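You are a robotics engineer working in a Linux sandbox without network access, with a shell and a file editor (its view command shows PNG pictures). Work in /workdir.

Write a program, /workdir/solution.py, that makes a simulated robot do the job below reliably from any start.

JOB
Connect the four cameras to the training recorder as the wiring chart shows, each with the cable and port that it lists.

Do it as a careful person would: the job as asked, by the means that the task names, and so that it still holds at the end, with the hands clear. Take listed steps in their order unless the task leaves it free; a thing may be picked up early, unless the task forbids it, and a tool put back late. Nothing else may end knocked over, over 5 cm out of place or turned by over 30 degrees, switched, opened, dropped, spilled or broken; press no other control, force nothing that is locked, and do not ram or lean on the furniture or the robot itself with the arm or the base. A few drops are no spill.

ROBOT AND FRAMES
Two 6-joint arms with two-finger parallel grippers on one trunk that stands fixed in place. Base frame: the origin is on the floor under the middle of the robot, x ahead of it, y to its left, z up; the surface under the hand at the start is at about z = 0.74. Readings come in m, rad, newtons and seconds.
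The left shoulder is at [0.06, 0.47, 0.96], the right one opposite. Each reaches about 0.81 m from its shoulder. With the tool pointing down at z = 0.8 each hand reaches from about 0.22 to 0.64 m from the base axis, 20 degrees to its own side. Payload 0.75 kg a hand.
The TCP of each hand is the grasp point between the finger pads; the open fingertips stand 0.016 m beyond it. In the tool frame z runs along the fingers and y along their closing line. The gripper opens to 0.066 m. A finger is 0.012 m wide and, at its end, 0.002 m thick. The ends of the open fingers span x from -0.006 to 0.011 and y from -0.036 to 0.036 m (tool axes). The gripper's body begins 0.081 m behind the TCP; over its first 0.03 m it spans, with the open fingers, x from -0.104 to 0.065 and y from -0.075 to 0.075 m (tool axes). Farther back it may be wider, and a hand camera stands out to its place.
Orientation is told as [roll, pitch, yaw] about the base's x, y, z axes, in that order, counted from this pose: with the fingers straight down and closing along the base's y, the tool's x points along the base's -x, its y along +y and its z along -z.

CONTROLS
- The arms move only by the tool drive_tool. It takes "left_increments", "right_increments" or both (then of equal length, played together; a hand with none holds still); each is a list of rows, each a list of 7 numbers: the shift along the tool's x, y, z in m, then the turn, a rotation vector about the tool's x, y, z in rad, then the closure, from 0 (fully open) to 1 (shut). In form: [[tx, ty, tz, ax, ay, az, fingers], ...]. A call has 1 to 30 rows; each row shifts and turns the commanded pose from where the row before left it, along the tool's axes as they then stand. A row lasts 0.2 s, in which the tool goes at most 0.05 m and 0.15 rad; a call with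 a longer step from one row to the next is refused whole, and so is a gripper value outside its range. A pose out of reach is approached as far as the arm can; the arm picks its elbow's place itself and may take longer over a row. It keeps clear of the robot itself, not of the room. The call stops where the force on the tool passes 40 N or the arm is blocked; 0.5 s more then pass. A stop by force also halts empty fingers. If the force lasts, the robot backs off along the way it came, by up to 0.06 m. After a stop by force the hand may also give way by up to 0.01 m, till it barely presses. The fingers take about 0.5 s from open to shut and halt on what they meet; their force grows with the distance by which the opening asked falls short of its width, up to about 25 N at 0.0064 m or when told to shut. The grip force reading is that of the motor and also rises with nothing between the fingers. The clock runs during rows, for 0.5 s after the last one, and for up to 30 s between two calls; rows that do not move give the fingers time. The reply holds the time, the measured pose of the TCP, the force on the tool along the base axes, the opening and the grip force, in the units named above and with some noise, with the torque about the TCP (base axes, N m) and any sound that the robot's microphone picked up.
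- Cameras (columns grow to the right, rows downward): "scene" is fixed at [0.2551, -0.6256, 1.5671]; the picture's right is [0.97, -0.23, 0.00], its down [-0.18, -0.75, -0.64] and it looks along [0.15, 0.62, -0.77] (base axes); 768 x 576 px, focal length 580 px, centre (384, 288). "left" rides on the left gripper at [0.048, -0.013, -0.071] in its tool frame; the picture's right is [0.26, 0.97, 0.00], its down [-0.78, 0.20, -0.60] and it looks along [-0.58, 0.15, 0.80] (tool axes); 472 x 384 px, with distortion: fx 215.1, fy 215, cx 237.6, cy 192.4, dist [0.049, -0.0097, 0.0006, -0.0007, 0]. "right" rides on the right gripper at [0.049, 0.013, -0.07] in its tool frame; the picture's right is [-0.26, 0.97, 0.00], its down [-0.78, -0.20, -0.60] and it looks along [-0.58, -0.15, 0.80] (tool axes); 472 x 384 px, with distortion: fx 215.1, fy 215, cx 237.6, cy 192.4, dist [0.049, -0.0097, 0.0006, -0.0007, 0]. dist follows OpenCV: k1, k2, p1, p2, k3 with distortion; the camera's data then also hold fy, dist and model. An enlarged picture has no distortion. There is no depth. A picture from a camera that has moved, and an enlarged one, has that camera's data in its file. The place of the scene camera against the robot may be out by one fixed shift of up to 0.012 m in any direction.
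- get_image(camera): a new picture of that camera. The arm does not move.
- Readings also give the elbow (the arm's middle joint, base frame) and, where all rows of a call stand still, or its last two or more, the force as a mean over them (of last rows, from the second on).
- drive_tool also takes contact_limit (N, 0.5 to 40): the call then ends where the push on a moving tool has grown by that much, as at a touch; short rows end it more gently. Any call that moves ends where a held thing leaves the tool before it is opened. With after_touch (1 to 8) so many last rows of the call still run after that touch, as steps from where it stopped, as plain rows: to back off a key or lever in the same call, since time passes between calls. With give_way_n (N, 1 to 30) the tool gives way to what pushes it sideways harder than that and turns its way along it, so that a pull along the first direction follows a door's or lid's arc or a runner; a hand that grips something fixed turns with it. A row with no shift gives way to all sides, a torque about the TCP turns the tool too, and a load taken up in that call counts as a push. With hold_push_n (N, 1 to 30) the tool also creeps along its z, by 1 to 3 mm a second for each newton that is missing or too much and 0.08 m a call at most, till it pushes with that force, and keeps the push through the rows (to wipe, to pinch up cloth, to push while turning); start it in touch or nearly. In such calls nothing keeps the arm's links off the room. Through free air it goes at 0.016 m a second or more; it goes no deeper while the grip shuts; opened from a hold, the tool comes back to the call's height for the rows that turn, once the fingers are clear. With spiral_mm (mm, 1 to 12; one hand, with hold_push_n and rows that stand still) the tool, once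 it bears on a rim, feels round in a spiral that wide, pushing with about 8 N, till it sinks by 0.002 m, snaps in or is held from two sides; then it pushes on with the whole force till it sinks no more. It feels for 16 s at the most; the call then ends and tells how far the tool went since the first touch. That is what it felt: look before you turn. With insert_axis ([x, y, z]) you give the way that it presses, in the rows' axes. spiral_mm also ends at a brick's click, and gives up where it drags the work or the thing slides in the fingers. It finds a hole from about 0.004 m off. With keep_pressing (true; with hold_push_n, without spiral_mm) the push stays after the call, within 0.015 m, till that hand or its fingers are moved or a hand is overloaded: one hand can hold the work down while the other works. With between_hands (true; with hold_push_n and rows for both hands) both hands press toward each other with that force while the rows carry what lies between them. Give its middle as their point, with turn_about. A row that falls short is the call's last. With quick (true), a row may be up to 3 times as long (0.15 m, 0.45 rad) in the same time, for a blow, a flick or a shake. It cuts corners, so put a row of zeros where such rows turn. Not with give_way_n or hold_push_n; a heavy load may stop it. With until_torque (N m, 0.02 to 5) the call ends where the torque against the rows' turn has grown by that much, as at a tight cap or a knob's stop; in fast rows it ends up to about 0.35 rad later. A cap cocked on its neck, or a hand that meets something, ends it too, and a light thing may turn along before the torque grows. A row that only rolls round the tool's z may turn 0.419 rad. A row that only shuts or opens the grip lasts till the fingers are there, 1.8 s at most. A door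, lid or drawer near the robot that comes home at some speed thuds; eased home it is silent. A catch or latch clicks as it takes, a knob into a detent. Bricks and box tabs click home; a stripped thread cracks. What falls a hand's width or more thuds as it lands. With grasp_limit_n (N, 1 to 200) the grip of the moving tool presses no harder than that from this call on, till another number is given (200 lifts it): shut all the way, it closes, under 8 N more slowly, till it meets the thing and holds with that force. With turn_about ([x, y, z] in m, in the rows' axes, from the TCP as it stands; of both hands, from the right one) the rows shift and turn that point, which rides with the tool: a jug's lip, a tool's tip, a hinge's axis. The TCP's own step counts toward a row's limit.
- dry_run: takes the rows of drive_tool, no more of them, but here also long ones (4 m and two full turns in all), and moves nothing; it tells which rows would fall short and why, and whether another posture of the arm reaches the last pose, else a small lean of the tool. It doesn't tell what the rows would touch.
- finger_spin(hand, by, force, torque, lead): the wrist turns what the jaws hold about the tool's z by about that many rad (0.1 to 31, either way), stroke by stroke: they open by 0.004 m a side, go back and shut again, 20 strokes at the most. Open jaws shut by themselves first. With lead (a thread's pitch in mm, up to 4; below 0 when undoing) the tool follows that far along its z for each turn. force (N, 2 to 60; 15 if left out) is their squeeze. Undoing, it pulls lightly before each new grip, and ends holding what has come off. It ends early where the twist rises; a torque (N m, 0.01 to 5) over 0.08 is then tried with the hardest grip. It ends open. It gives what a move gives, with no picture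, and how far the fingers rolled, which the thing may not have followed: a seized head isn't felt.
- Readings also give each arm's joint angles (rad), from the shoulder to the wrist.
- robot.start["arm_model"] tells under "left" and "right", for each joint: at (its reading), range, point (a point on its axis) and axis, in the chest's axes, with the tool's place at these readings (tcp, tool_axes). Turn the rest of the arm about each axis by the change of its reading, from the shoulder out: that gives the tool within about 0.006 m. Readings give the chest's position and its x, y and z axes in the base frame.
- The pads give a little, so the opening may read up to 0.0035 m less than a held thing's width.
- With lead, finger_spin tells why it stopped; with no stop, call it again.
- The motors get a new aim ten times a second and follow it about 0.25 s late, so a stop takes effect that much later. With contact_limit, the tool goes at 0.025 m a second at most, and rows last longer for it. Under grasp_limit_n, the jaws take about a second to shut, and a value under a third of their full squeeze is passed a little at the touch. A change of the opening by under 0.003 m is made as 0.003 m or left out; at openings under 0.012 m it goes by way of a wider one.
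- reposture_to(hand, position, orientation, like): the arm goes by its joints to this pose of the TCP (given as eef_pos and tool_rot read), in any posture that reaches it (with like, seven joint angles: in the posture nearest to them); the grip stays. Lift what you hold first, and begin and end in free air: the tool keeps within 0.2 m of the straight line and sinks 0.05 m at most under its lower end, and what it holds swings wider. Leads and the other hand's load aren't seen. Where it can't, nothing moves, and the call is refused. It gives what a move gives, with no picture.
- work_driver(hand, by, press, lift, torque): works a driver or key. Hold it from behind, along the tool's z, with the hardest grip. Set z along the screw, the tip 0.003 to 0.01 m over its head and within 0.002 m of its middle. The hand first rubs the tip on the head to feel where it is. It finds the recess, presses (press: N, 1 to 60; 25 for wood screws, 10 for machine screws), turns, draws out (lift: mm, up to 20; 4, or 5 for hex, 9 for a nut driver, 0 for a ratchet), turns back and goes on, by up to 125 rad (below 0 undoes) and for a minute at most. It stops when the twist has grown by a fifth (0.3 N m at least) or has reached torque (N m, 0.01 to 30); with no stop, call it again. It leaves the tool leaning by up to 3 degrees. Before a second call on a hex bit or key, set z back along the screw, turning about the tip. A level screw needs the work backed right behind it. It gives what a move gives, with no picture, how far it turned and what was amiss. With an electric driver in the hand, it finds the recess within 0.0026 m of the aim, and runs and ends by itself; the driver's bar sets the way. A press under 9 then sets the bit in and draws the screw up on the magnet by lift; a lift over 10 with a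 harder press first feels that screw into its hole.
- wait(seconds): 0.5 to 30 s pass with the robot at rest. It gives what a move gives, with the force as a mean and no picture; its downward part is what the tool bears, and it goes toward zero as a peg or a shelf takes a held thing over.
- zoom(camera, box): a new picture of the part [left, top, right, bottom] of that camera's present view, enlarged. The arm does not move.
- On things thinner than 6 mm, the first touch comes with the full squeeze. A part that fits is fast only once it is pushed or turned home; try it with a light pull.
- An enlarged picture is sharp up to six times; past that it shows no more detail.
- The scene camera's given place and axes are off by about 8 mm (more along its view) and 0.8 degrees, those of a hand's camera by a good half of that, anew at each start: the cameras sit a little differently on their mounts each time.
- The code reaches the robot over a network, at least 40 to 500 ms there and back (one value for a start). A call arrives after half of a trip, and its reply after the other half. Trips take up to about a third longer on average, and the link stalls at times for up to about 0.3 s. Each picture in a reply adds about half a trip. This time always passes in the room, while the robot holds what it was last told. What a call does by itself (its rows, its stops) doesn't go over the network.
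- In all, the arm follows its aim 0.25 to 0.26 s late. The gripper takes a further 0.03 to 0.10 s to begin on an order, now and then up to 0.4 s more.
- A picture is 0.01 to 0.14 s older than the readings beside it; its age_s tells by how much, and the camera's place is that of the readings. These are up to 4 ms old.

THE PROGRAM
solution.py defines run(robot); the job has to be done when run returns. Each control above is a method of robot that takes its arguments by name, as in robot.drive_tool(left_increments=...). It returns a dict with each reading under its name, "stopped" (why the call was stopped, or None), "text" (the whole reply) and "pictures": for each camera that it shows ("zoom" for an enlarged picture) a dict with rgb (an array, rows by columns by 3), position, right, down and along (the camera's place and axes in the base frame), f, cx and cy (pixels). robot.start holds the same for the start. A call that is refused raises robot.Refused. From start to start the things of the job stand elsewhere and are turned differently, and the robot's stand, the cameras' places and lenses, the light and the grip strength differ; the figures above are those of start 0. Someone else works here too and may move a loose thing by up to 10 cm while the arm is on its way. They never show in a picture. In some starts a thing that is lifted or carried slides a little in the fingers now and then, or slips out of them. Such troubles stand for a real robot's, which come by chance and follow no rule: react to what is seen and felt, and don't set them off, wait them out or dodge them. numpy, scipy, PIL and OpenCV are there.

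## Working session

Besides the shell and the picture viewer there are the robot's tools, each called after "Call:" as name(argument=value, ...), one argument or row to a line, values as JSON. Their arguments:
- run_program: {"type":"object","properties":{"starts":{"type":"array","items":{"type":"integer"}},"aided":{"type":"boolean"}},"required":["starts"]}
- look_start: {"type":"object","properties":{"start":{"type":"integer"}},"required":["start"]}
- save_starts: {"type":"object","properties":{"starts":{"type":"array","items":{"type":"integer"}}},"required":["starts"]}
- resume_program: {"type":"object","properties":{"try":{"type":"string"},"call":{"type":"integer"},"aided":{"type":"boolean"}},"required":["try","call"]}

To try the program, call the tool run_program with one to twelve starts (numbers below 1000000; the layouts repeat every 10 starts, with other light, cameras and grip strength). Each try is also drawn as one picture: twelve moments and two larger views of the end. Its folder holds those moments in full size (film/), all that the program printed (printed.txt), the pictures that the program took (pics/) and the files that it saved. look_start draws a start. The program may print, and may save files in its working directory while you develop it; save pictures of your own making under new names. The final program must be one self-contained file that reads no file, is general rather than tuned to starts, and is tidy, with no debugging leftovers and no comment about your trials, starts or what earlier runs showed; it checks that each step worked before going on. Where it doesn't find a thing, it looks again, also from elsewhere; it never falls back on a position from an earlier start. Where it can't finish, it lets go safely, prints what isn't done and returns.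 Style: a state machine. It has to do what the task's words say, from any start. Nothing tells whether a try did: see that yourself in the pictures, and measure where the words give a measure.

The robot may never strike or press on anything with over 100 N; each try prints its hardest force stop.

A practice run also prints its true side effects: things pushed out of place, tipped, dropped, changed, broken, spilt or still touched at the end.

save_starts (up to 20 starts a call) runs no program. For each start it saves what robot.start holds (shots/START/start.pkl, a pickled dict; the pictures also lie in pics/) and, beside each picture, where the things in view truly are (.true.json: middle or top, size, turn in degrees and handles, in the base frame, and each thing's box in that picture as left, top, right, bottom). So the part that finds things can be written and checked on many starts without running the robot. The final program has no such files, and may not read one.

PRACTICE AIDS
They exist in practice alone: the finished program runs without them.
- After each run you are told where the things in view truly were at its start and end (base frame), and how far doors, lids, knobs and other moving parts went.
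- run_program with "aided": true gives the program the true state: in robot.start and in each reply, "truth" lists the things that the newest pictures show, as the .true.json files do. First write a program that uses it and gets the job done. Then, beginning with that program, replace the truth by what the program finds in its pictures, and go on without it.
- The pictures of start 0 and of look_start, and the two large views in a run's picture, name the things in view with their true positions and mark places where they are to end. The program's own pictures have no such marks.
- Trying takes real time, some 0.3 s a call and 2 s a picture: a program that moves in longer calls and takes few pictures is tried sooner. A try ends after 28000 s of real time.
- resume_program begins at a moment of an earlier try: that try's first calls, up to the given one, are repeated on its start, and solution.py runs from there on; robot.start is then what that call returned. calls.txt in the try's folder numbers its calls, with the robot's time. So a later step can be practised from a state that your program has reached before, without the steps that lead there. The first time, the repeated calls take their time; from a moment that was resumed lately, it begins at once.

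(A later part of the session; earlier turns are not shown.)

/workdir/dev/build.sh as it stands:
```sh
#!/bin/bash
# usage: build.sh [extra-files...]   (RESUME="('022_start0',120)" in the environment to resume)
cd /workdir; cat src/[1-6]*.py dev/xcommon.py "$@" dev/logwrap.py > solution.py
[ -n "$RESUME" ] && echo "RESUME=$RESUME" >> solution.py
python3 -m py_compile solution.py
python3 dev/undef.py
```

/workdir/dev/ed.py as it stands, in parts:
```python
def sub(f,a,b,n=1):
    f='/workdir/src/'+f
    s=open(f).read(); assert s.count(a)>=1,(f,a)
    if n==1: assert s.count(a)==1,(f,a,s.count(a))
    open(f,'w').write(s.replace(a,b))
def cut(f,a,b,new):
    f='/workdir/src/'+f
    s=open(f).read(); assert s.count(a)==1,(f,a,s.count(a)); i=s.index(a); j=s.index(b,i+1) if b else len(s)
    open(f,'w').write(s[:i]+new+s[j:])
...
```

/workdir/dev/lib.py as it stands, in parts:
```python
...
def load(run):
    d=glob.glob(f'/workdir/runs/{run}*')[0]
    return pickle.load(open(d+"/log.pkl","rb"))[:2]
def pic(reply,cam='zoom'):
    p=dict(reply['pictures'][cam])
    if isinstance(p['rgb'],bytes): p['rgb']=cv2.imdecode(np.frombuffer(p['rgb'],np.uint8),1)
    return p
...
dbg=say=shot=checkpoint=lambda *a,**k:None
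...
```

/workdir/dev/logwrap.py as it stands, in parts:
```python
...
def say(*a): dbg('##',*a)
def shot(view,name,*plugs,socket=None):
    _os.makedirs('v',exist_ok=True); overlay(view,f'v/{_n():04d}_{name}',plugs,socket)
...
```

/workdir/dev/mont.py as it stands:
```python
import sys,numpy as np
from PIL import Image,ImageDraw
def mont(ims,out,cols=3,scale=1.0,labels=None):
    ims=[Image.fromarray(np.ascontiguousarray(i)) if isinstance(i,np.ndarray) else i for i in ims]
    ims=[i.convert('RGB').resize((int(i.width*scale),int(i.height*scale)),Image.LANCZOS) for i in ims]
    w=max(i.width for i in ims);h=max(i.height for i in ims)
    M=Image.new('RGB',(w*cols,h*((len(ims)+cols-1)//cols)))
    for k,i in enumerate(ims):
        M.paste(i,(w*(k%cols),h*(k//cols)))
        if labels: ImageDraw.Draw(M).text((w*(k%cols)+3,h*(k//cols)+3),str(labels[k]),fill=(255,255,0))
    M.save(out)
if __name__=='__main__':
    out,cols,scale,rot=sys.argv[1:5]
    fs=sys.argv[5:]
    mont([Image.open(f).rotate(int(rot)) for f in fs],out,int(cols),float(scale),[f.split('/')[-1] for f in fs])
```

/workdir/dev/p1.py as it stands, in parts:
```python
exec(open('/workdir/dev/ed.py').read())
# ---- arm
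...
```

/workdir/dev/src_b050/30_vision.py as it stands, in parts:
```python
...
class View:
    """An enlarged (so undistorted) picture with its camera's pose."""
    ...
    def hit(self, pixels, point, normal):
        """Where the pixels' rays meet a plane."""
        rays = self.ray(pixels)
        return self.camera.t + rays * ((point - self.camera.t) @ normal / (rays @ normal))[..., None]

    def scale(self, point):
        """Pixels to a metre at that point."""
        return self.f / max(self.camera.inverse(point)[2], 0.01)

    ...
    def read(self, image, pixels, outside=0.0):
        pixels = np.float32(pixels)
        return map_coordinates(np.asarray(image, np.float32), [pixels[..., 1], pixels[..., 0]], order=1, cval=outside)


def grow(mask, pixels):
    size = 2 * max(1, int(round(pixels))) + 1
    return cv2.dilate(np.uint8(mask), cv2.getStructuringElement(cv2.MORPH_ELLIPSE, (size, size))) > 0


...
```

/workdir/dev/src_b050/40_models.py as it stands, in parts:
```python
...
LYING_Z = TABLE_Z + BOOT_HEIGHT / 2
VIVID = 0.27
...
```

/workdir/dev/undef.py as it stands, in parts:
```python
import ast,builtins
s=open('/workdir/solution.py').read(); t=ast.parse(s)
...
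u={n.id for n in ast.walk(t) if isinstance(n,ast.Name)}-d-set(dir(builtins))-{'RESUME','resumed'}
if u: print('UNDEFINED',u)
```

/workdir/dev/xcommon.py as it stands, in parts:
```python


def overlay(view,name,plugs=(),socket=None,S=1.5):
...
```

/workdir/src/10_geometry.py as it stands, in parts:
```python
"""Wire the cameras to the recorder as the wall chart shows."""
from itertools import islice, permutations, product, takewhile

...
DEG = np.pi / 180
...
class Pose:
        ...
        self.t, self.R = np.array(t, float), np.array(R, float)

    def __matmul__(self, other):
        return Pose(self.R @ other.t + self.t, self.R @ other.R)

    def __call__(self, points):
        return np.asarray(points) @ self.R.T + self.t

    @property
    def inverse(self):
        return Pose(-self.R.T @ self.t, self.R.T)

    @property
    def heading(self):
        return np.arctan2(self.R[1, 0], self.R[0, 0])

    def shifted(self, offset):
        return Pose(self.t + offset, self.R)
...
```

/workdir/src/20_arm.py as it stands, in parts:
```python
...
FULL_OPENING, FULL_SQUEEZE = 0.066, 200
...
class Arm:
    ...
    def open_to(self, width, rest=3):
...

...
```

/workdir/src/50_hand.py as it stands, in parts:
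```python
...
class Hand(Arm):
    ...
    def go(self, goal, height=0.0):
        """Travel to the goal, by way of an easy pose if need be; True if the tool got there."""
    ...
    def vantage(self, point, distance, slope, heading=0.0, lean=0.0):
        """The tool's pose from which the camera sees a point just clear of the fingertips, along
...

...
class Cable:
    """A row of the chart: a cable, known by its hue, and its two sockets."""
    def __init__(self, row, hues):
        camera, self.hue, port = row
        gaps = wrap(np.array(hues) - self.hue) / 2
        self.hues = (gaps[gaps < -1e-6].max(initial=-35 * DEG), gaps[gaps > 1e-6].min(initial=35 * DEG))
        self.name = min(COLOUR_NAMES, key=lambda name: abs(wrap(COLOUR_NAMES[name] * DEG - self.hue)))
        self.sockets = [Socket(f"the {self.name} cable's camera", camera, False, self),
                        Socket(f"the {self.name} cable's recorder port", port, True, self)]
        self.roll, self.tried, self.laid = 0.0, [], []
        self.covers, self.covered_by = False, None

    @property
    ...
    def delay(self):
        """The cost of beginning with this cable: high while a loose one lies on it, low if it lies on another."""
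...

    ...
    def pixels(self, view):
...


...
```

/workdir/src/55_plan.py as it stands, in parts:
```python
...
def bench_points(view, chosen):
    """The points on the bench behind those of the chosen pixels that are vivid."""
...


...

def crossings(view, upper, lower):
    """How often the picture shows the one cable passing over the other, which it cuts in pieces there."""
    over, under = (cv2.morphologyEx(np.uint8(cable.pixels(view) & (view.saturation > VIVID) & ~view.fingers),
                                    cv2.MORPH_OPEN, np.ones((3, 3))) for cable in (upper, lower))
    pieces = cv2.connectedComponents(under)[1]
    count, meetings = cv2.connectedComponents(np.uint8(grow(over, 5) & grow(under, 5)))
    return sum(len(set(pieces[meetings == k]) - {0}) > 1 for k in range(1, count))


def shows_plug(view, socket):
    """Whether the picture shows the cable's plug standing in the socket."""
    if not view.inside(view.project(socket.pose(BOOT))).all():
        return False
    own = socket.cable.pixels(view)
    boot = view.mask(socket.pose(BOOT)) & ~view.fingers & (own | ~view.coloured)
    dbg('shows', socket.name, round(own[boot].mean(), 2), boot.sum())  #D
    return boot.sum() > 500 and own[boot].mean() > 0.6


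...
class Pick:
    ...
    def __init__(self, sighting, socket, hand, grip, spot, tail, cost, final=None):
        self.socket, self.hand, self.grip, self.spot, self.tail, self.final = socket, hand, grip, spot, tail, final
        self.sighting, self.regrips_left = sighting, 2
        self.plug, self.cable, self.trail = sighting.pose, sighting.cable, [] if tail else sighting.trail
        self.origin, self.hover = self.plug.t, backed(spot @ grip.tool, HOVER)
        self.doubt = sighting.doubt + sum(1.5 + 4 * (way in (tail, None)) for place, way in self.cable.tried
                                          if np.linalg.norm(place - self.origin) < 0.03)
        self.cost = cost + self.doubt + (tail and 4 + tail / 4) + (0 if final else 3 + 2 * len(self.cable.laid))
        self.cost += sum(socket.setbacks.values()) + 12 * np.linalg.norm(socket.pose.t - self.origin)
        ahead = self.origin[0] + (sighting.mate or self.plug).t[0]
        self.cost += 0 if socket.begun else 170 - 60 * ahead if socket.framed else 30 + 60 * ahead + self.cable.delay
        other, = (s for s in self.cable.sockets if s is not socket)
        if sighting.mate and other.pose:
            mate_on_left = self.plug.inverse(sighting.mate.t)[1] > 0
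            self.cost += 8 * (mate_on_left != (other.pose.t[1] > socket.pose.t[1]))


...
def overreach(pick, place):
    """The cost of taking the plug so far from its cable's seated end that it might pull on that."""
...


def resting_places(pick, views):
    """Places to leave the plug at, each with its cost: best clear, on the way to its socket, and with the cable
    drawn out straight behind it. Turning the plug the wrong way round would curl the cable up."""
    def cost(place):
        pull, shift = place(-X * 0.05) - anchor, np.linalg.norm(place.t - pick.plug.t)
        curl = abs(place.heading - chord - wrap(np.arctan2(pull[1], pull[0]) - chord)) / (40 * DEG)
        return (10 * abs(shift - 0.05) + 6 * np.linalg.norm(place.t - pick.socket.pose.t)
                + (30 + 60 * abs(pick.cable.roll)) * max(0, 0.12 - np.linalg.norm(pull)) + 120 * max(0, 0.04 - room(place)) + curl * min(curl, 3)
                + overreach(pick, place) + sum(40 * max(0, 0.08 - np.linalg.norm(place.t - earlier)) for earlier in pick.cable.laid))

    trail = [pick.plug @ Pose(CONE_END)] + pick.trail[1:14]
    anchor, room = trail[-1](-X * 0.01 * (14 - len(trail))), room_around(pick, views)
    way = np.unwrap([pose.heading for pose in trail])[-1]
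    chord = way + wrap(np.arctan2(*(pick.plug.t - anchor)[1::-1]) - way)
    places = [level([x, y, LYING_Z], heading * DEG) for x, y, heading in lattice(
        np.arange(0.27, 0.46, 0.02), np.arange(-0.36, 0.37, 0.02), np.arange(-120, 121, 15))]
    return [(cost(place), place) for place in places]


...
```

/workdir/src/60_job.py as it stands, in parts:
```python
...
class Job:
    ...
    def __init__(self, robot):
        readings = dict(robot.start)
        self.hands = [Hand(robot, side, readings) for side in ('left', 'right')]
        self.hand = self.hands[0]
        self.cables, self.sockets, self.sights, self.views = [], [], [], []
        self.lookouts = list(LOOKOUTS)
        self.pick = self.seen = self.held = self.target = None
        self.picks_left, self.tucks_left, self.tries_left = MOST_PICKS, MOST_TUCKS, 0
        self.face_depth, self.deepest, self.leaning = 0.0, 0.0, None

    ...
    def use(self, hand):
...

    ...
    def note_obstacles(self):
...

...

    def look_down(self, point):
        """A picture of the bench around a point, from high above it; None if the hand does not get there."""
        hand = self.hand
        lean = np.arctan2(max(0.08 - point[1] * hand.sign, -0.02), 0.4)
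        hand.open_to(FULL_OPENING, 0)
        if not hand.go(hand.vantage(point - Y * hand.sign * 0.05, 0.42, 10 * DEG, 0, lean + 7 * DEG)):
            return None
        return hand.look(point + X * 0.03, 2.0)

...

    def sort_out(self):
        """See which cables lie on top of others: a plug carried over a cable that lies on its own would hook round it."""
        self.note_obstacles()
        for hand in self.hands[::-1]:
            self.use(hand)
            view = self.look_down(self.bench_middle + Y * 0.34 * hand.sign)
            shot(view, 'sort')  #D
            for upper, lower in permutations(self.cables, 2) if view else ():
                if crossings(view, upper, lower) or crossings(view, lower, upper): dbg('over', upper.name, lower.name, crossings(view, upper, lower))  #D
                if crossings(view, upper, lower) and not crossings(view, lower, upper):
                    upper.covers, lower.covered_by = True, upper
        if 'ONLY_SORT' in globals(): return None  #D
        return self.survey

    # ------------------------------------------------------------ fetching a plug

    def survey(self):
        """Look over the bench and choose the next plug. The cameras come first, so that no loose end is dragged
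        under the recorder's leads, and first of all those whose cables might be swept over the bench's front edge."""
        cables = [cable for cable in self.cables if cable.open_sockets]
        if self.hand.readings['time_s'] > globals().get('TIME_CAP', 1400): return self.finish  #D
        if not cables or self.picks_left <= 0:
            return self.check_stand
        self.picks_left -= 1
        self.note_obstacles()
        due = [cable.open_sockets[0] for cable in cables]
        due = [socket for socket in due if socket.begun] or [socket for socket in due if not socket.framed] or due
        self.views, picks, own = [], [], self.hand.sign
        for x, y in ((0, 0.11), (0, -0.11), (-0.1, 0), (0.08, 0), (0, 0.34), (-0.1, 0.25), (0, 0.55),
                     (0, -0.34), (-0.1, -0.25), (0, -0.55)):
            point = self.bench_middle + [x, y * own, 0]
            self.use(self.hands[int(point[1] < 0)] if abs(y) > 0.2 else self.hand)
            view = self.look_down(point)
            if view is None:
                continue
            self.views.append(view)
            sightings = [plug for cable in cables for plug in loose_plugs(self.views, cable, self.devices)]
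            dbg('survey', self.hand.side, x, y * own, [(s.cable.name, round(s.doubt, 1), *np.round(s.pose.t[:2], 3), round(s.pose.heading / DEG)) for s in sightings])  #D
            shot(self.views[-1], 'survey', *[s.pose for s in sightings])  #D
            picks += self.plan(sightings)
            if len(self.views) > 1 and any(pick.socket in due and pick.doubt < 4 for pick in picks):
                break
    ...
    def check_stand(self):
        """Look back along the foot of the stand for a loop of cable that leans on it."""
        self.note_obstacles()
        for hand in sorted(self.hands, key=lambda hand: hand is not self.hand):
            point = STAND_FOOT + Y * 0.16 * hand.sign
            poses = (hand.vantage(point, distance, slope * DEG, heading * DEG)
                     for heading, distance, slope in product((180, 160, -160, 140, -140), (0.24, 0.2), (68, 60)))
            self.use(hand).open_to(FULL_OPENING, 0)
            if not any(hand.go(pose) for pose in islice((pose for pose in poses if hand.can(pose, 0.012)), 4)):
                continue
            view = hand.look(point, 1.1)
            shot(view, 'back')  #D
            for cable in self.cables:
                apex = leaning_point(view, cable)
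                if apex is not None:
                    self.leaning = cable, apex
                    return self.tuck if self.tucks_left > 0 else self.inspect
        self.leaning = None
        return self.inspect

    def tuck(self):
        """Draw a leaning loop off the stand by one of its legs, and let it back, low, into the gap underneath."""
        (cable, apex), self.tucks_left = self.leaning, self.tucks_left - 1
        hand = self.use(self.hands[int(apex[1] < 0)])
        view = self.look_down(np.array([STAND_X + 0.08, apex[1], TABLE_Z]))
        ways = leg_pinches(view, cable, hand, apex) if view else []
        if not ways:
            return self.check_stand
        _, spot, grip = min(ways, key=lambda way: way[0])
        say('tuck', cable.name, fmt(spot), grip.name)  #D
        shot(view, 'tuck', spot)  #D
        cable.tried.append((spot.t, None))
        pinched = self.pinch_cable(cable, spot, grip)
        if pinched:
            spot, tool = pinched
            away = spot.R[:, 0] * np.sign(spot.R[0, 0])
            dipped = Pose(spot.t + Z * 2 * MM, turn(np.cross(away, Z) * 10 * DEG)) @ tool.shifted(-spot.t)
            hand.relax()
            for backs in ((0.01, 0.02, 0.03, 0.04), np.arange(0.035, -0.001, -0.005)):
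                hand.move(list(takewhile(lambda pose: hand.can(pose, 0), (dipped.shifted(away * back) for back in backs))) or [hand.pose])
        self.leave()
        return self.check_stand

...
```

View /tmp/m.png

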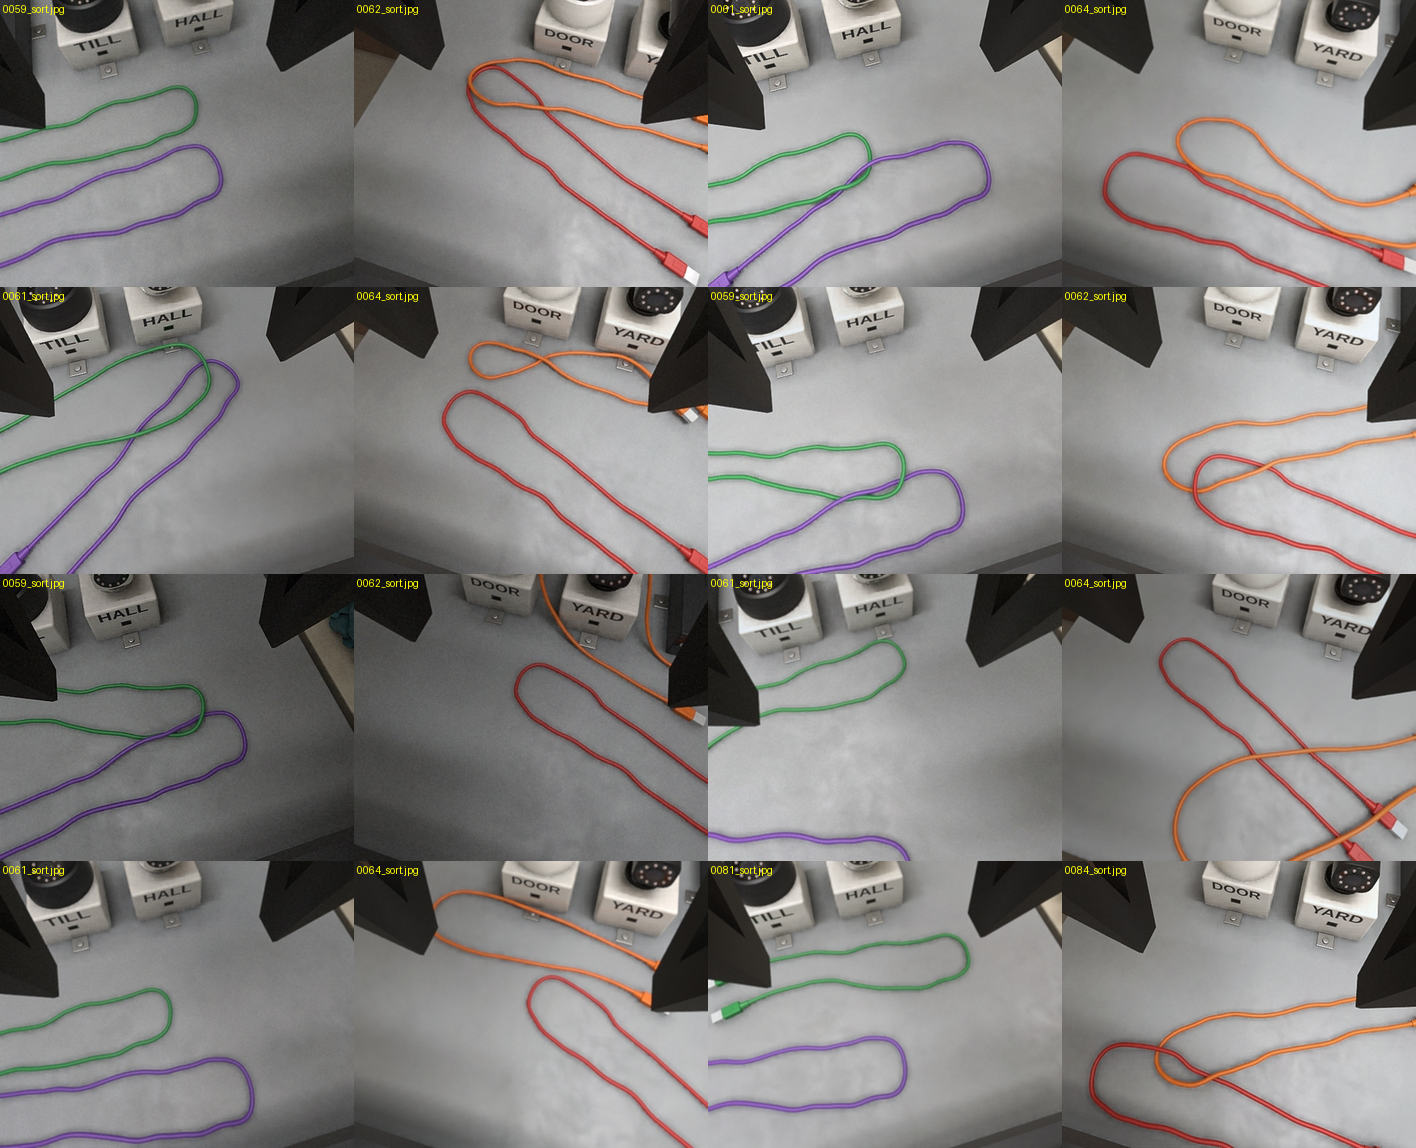

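```bash
cd /workdir && cat > /tmp/a.py <<'EOF'
exec(open('/workdir/dev/lib.py').read())
import re
out=[]
for s,side,c in ((141,0,(850,175)),(142,0,(175,395)),(143,0,(870,490)),(144,0,(175,725)),(140,1,(505,90)),(141,1,(1210,175)),(143,1,(1235,480)),(149,1,(1185,1065))):
    d=f'/workdir/runs/054_start{s}'
    start,log,_=pickle.load(open(d+'/log.pkl','rb'))
    z=[e for e in log if e[0]=='zoom'][-2+side]
    txt=open(d+'/dbg.txt').read()
    w=np.array(re.findall(r'calibrated %s .*\[(.*)\]'%('right','left')[side],txt)[0].split(),float)
    v=View(pic(z[3]),w)
    rows=[(None,h*DEG,None) for h in (0,135,25,268)]
    C=[Cable(r,[q[1] for q in rows]) for r in rows]
    m=np.zeros_like(v.rgb)
    for cb,col in zip(C,((255,0,0),(0,200,0),(255,200,0),(120,60,255))):
        m[cv2.morphologyEx(np.uint8(cb.pixels(v)&(v.saturation>VIVID)),cv2.MORPH_OPEN,np.ones((3,3)))>0]=col
    x,y=(c[0]%354)/354*v.size[0],(c[1]%287)/287*v.size[1]
    x,y=int(v.size[0]-x),int(v.size[1]-y)
    a=np.vstack([im[max(0,y-42):max(0,y-42)+84,max(0,x-58):max(0,x-58)+116][::-1,::-1] for im in (v.rgb,m)])
    out.append(cv2.resize(np.uint8(np.clip(a,0,255)),None,fx=3,fy=3,interpolation=cv2.INTER_NEAREST))
print(v.size)
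cv2.imwrite('/tmp/m.png',np.vstack([np.hstack(out[:4]),np.hstack(out[4:])])[...,::-1])
EOF
python3 /tmp/a.py
```

```text
[472 383]
```

View /tmp/m.png

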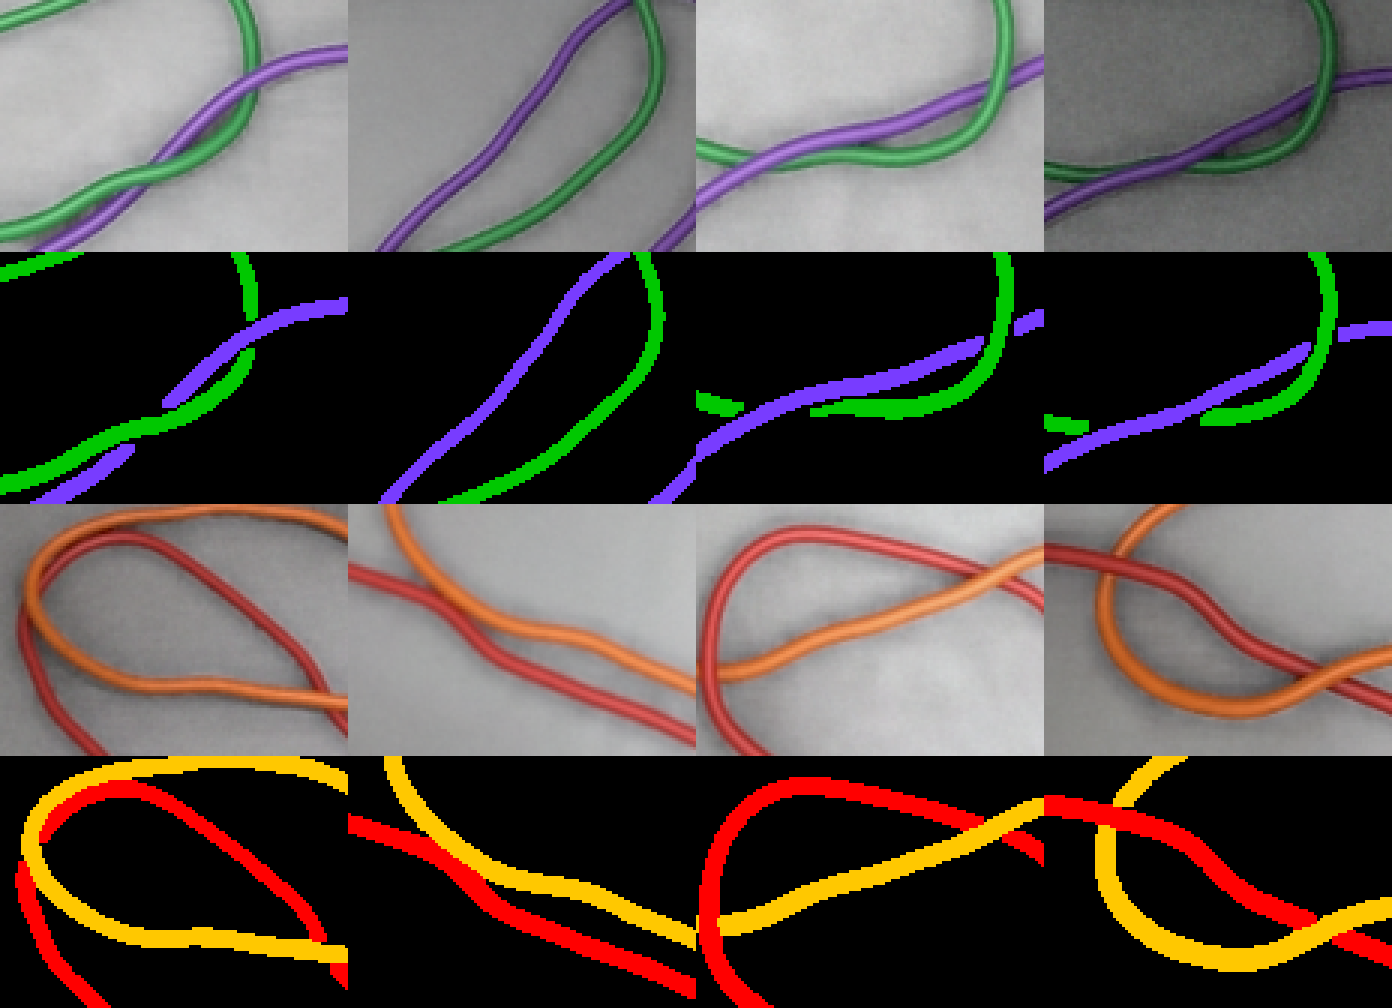

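```bash
cd /workdir && cat > /tmp/e.py <<'EOF'
exec(open('/workdir/dev/ed.py').read())
cut(J,"    def sort_out(self):","    # ------------------------------------------------------------ fetching",'''    def sort_out(self):
        """Set the cables' turns. The near ones come first, as the others might sweep them over the bench's front edge;
        but one that runs under another waits for it, since its plug would be carried round that and hook on it."""
        self.note_obstacles()
        views = [self.use(hand).side and self.look_down(self.bench_middle + Y * 0.34 * hand.sign) for hand in self.hands[::-1]]
        views = [view for view in views if view]
        for view in views: shot(view, 'sort')  #D
        lanes = {cable: lane_of(views, cable, self.bench_middle) for cable in self.cables}
        order = sorted(self.cables, key=lanes.get)
        for view in views:
            upper, lower = first_crossing(view, self.cables)
            if upper and lanes[upper] > lanes[lower]:
                order = [cable for cable in order if cable not in (upper, lower)]
                order[1:1], upper.lane = (upper, lower), lanes[lower]
        for place, cable in enumerate(order):
            cable.turn = place
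        say('order', [(cable.name, round(lanes[cable], 3), cable.lane) for cable in order])  #D
        return self.survey

''')
sub(J,"""        views = [self.use(hand).side and self.look_down(self.bench_middle + Y * 0.34 * hand.sign) for hand in self.hands[::-1]]
        views = [view for view in views if view]
""","""        views = list(filter(None, (self.look_down(hand, self.bench_middle + Y * 0.34 * hand.sign) for hand in self.hands[::-1])))
""")
sub(J,"""    def look_down(self, point):""","""    def look_down(self, hand, point):""")
sub(J,"""        hand = self.hand
        lean = np.arctan2(max(0.08""","""        lean = np.arctan2(max(0.08""")
sub(J,"""        hand.open_to(FULL_OPENING, 0)
        if not hand.go(hand.vantage(point - Y""","""        self.use(hand).open_to(FULL_OPENING, 0)
        if not hand.go(hand.vantage(point - Y""")
sub(J,"""            self.use(self.hands[int(point[1] < 0)] if abs(y) > 0.2 else self.hand)
            view = self.look_down(point)
""","""            view = self.look_down(self.hands[int(point[1] < 0)] if abs(y) > 0.2 else self.hand, point)
""")
sub(J,"""        hand = self.use(self.hands[int(apex[1] < 0)])
        view = self.look_down(np.array""","""        hand = self.hands[int(apex[1] < 0)]
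        view = self.look_down(hand, np.array""")
sub(J,'''        """Look over the bench and choose the next plug. The cameras come first, so that no loose end is dragged
        under the recorder's leads, and first of all those whose cables might be swept over the bench's front edge."""''','''        """Look over the bench and choose the next plug. The cameras come first, so that no loose end is dragged
        under the recorder's leads."""''')
sub(H,"""        self.covers, self.covered_by = False, None
""","""        self.turn, self.lane = 0, None
""")
cut(H,"    @property\n    def delay(self):","    @property\n    def seats","")
sub(P,"else 30 + 60 * ahead + self.cable.delay\n","else 45 + 15 * self.cable.turn\n")
sub(P,"""        ahead = self.origin[0] + (sighting.mate or self.plug).t[0]
        self.cost += 0 if socket.begun else 170 - 60 * ahead if""","""        self.cost += 0 if socket.begun else 170 - 120 * self.origin[0] if""")
cut(P,"def crossings(view, upper, lower):","def shows_plug",'''def lane_of(views, cable, middle):
    """How far ahead the cable lies near the middle of the bench."""
    points = np.vstack([middle] + [bench_points(view, cable.pixels(view)) for view in views])
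    return np.median(points[np.abs(points[:, 1]) < 0.27, 0])


def first_crossing(view, cables):
    """The upper and the lower cable of the crossing nearest the middle of the bench, where the plugs lie, or Nones.
    The upper one cuts the lower one's picture in pieces."""
    crossings = [(np.inf, None, None)]
    for upper, lower in permutations(cables, 2):
        vivid = np.uint8(lower.pixels(view) & (view.saturation > VIVID) & ~view.fingers)
        count, labels = cv2.connectedComponents(cv2.morphologyEx(vivid, cv2.MORPH_OPEN, np.ones((3, 3))))
        pieces, above = [np.argwhere(labels == k) for k in range(1, count)], grow(upper.pixels(view), 2)
        for one, other in combinations([piece for piece in pieces if len(piece) > 40], 2):
            gaps, nearest = cKDTree(one).query(other)
            row, column = (other[gaps.argmin()] + one[nearest[gaps.argmin()]]) // 2
            point = view.hit([column, row], Z * LYING_Z, Z)
            if gaps.min() < 0.055 * view.scale(point) and above[row, column]:
                dbg('over', upper.name, lower.name, np.round(point[:2], 3), round(gaps.min()))  #D
                crossings.append((abs(point[1]), upper, lower))
    return min(crossings, key=lambda crossing: crossing[0])[1:]


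''')
sub(P,'''Turning the plug the wrong way round would curl the cable up."""''','''Turning the plug the wrong way round would curl the cable up, and a cable that
    crosses another slips off that best along its lane."""''')
sub(P,"""                + overreach(pick, place) + sum(40""","""                + (40 * abs(place.t[0] - pick.cable.lane) if pick.cable.lane and not pick.cable.seats else 0)
                + overreach(pick, place) + sum(40""")
sub('10_geometry.py',"import islice, permutations","import combinations, islice, permutations")
EOF
python3 /tmp/e.py; dev/build.sh dev/cap.py; cat > /tmp/a.py <<'EOF'
exec(open('/workdir/dev/lib.py').read())
import re
dbg=lambda *a:print('   ',*a)
for s in (140,141,142,143,144,146,148,149):
    d=f'/workdir/runs/054_start{s}'
    start,log,_=pickle.load(open(d+'/log.pkl','rb'))
    txt=open(d+'/dbg.txt').read(); vs=[]
    rows=[(None,h*DEG,None) for h in (0,135,25,268)]
    C=[Cable(r,[q[1] for q in rows]) for r in rows]
    for side in (0,1):
        z=[e for e in log if e[0]=='zoom'][-2+side]
        w=np.array(re.findall(r'calibrated %s .*\[(.*)\]'%('right','left')[side],txt)[0].split(),float)
        vs.append(View(pic(z[3]),w))
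    np.set_printoptions(precision=3)
    print(s,[(c.name,round(lane_of(vs,c,np.array([.3,0,.74])),3)) for c in C],[[c and c.name for c in first_crossing(v,C)] for v in vs])
EOF
python3 /tmp/a.py
```

```text
    over orange red [0.406 0.437] 9
    over orange red [0.399 0.332] 8
140 [('red', np.float64(0.301)), ('green', np.float64(0.368)), ('orange', np.float64(0.404)), ('purple', np.float64(0.281))] [[None, None], ['orange', 'red']]
    over green purple [ 0.324 -0.295] 16
    over purple green [ 0.342 -0.331] 10
141 [('red', np.float64(0.287)), ('green', np.float64(0.324)), ('orange', np.float64(0.312)), ('purple', np.float64(0.271))] [['green', 'purple'], [None, None]]
    over green purple [ 0.418 -0.386] 7
    over green purple [ 0.349 -0.273] 13
142 [('red', np.float64(0.252)), ('green', np.float64(0.356)), ('orange', np.float64(0.41)), ('purple', np.float64(0.266))] [['green', 'purple'], [None, None]]
    over green purple [ 0.268 -0.347] 11
    over purple green [ 0.267 -0.282] 23
    over red orange [0.239 0.348] 7
    over orange red [0.288 0.278] 8
143 [('red', np.float64(0.268)), ('green', np.float64(0.329)), ('orange', np.float64(0.357)), ('purple', np.float64(0.249))] [['purple', 'green'], ['orange', 'red']]
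    over green purple [ 0.319 -0.378] 10
    over purple green [ 0.311 -0.319] 38
144 [('red', np.float64(0.312)), ('green', np.float64(0.369)), ('orange', np.float64(0.423)), ('purple', np.float64(0.256))] [['purple', 'green'], [None, None]]
    over orange red [0.276 0.205] 9
    over orange red [0.292 0.182] 43
    over orange red [0.292 0.186] 56
    over orange red [0.331 0.31 ] 8
    over orange red [0.31  0.166] 8
    over orange red [0.354 0.252] 9
146 [('red', np.float64(0.305)), ('green', np.float64(0.424)), ('orange', np.float64(0.324)), ('purple', np.float64(0.289))] [[None, None], ['orange', 'red']]
148 [('red', np.float64(0.275)), ('green', np.float64(0.3)), ('orange', np.float64(0.38)), ('purple', np.float64(0.227))] [[None, None], [None, None]]
    over red orange [0.285 0.428] 7
    over orange red [0.27  0.361] 8
149 [('red', np.float64(0.247)), ('green', np.float64(0.365)), ('orange', np.float64(0.363)), ('purple', np.float64(0.26))] [[None, None], ['orange', 'red']]
```

```bash
cd /workdir && ls && wc -l src/*.py solution.py && cat dev/build.sh && cat dev/cap.py
```

```text
__pycache__
dev
pics
runs
shots
solution.py
src
start0
    96 src/10_geometry.py
   240 src/20_arm.py
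   146 src/30_vision.py
   350 src/40_models.py
   230 src/50_hand.py
   316 src/55_plan.py
   642 src/60_job.py
  2100 solution.py
  4120 total
#!/bin/bash
# usage: build.sh [extra-files...]   (RESUME="('022_start0',120)" in the environment to resume)
cd /workdir; cat src/[1-6]*.py dev/xcommon.py "$@" dev/logwrap.py > solution.py
[ -n "$RESUME" ] && echo "RESUME=$RESUME" >> solution.py
python3 -m py_compile solution.py
python3 dev/undef.py
TIME_CAP=2200
```

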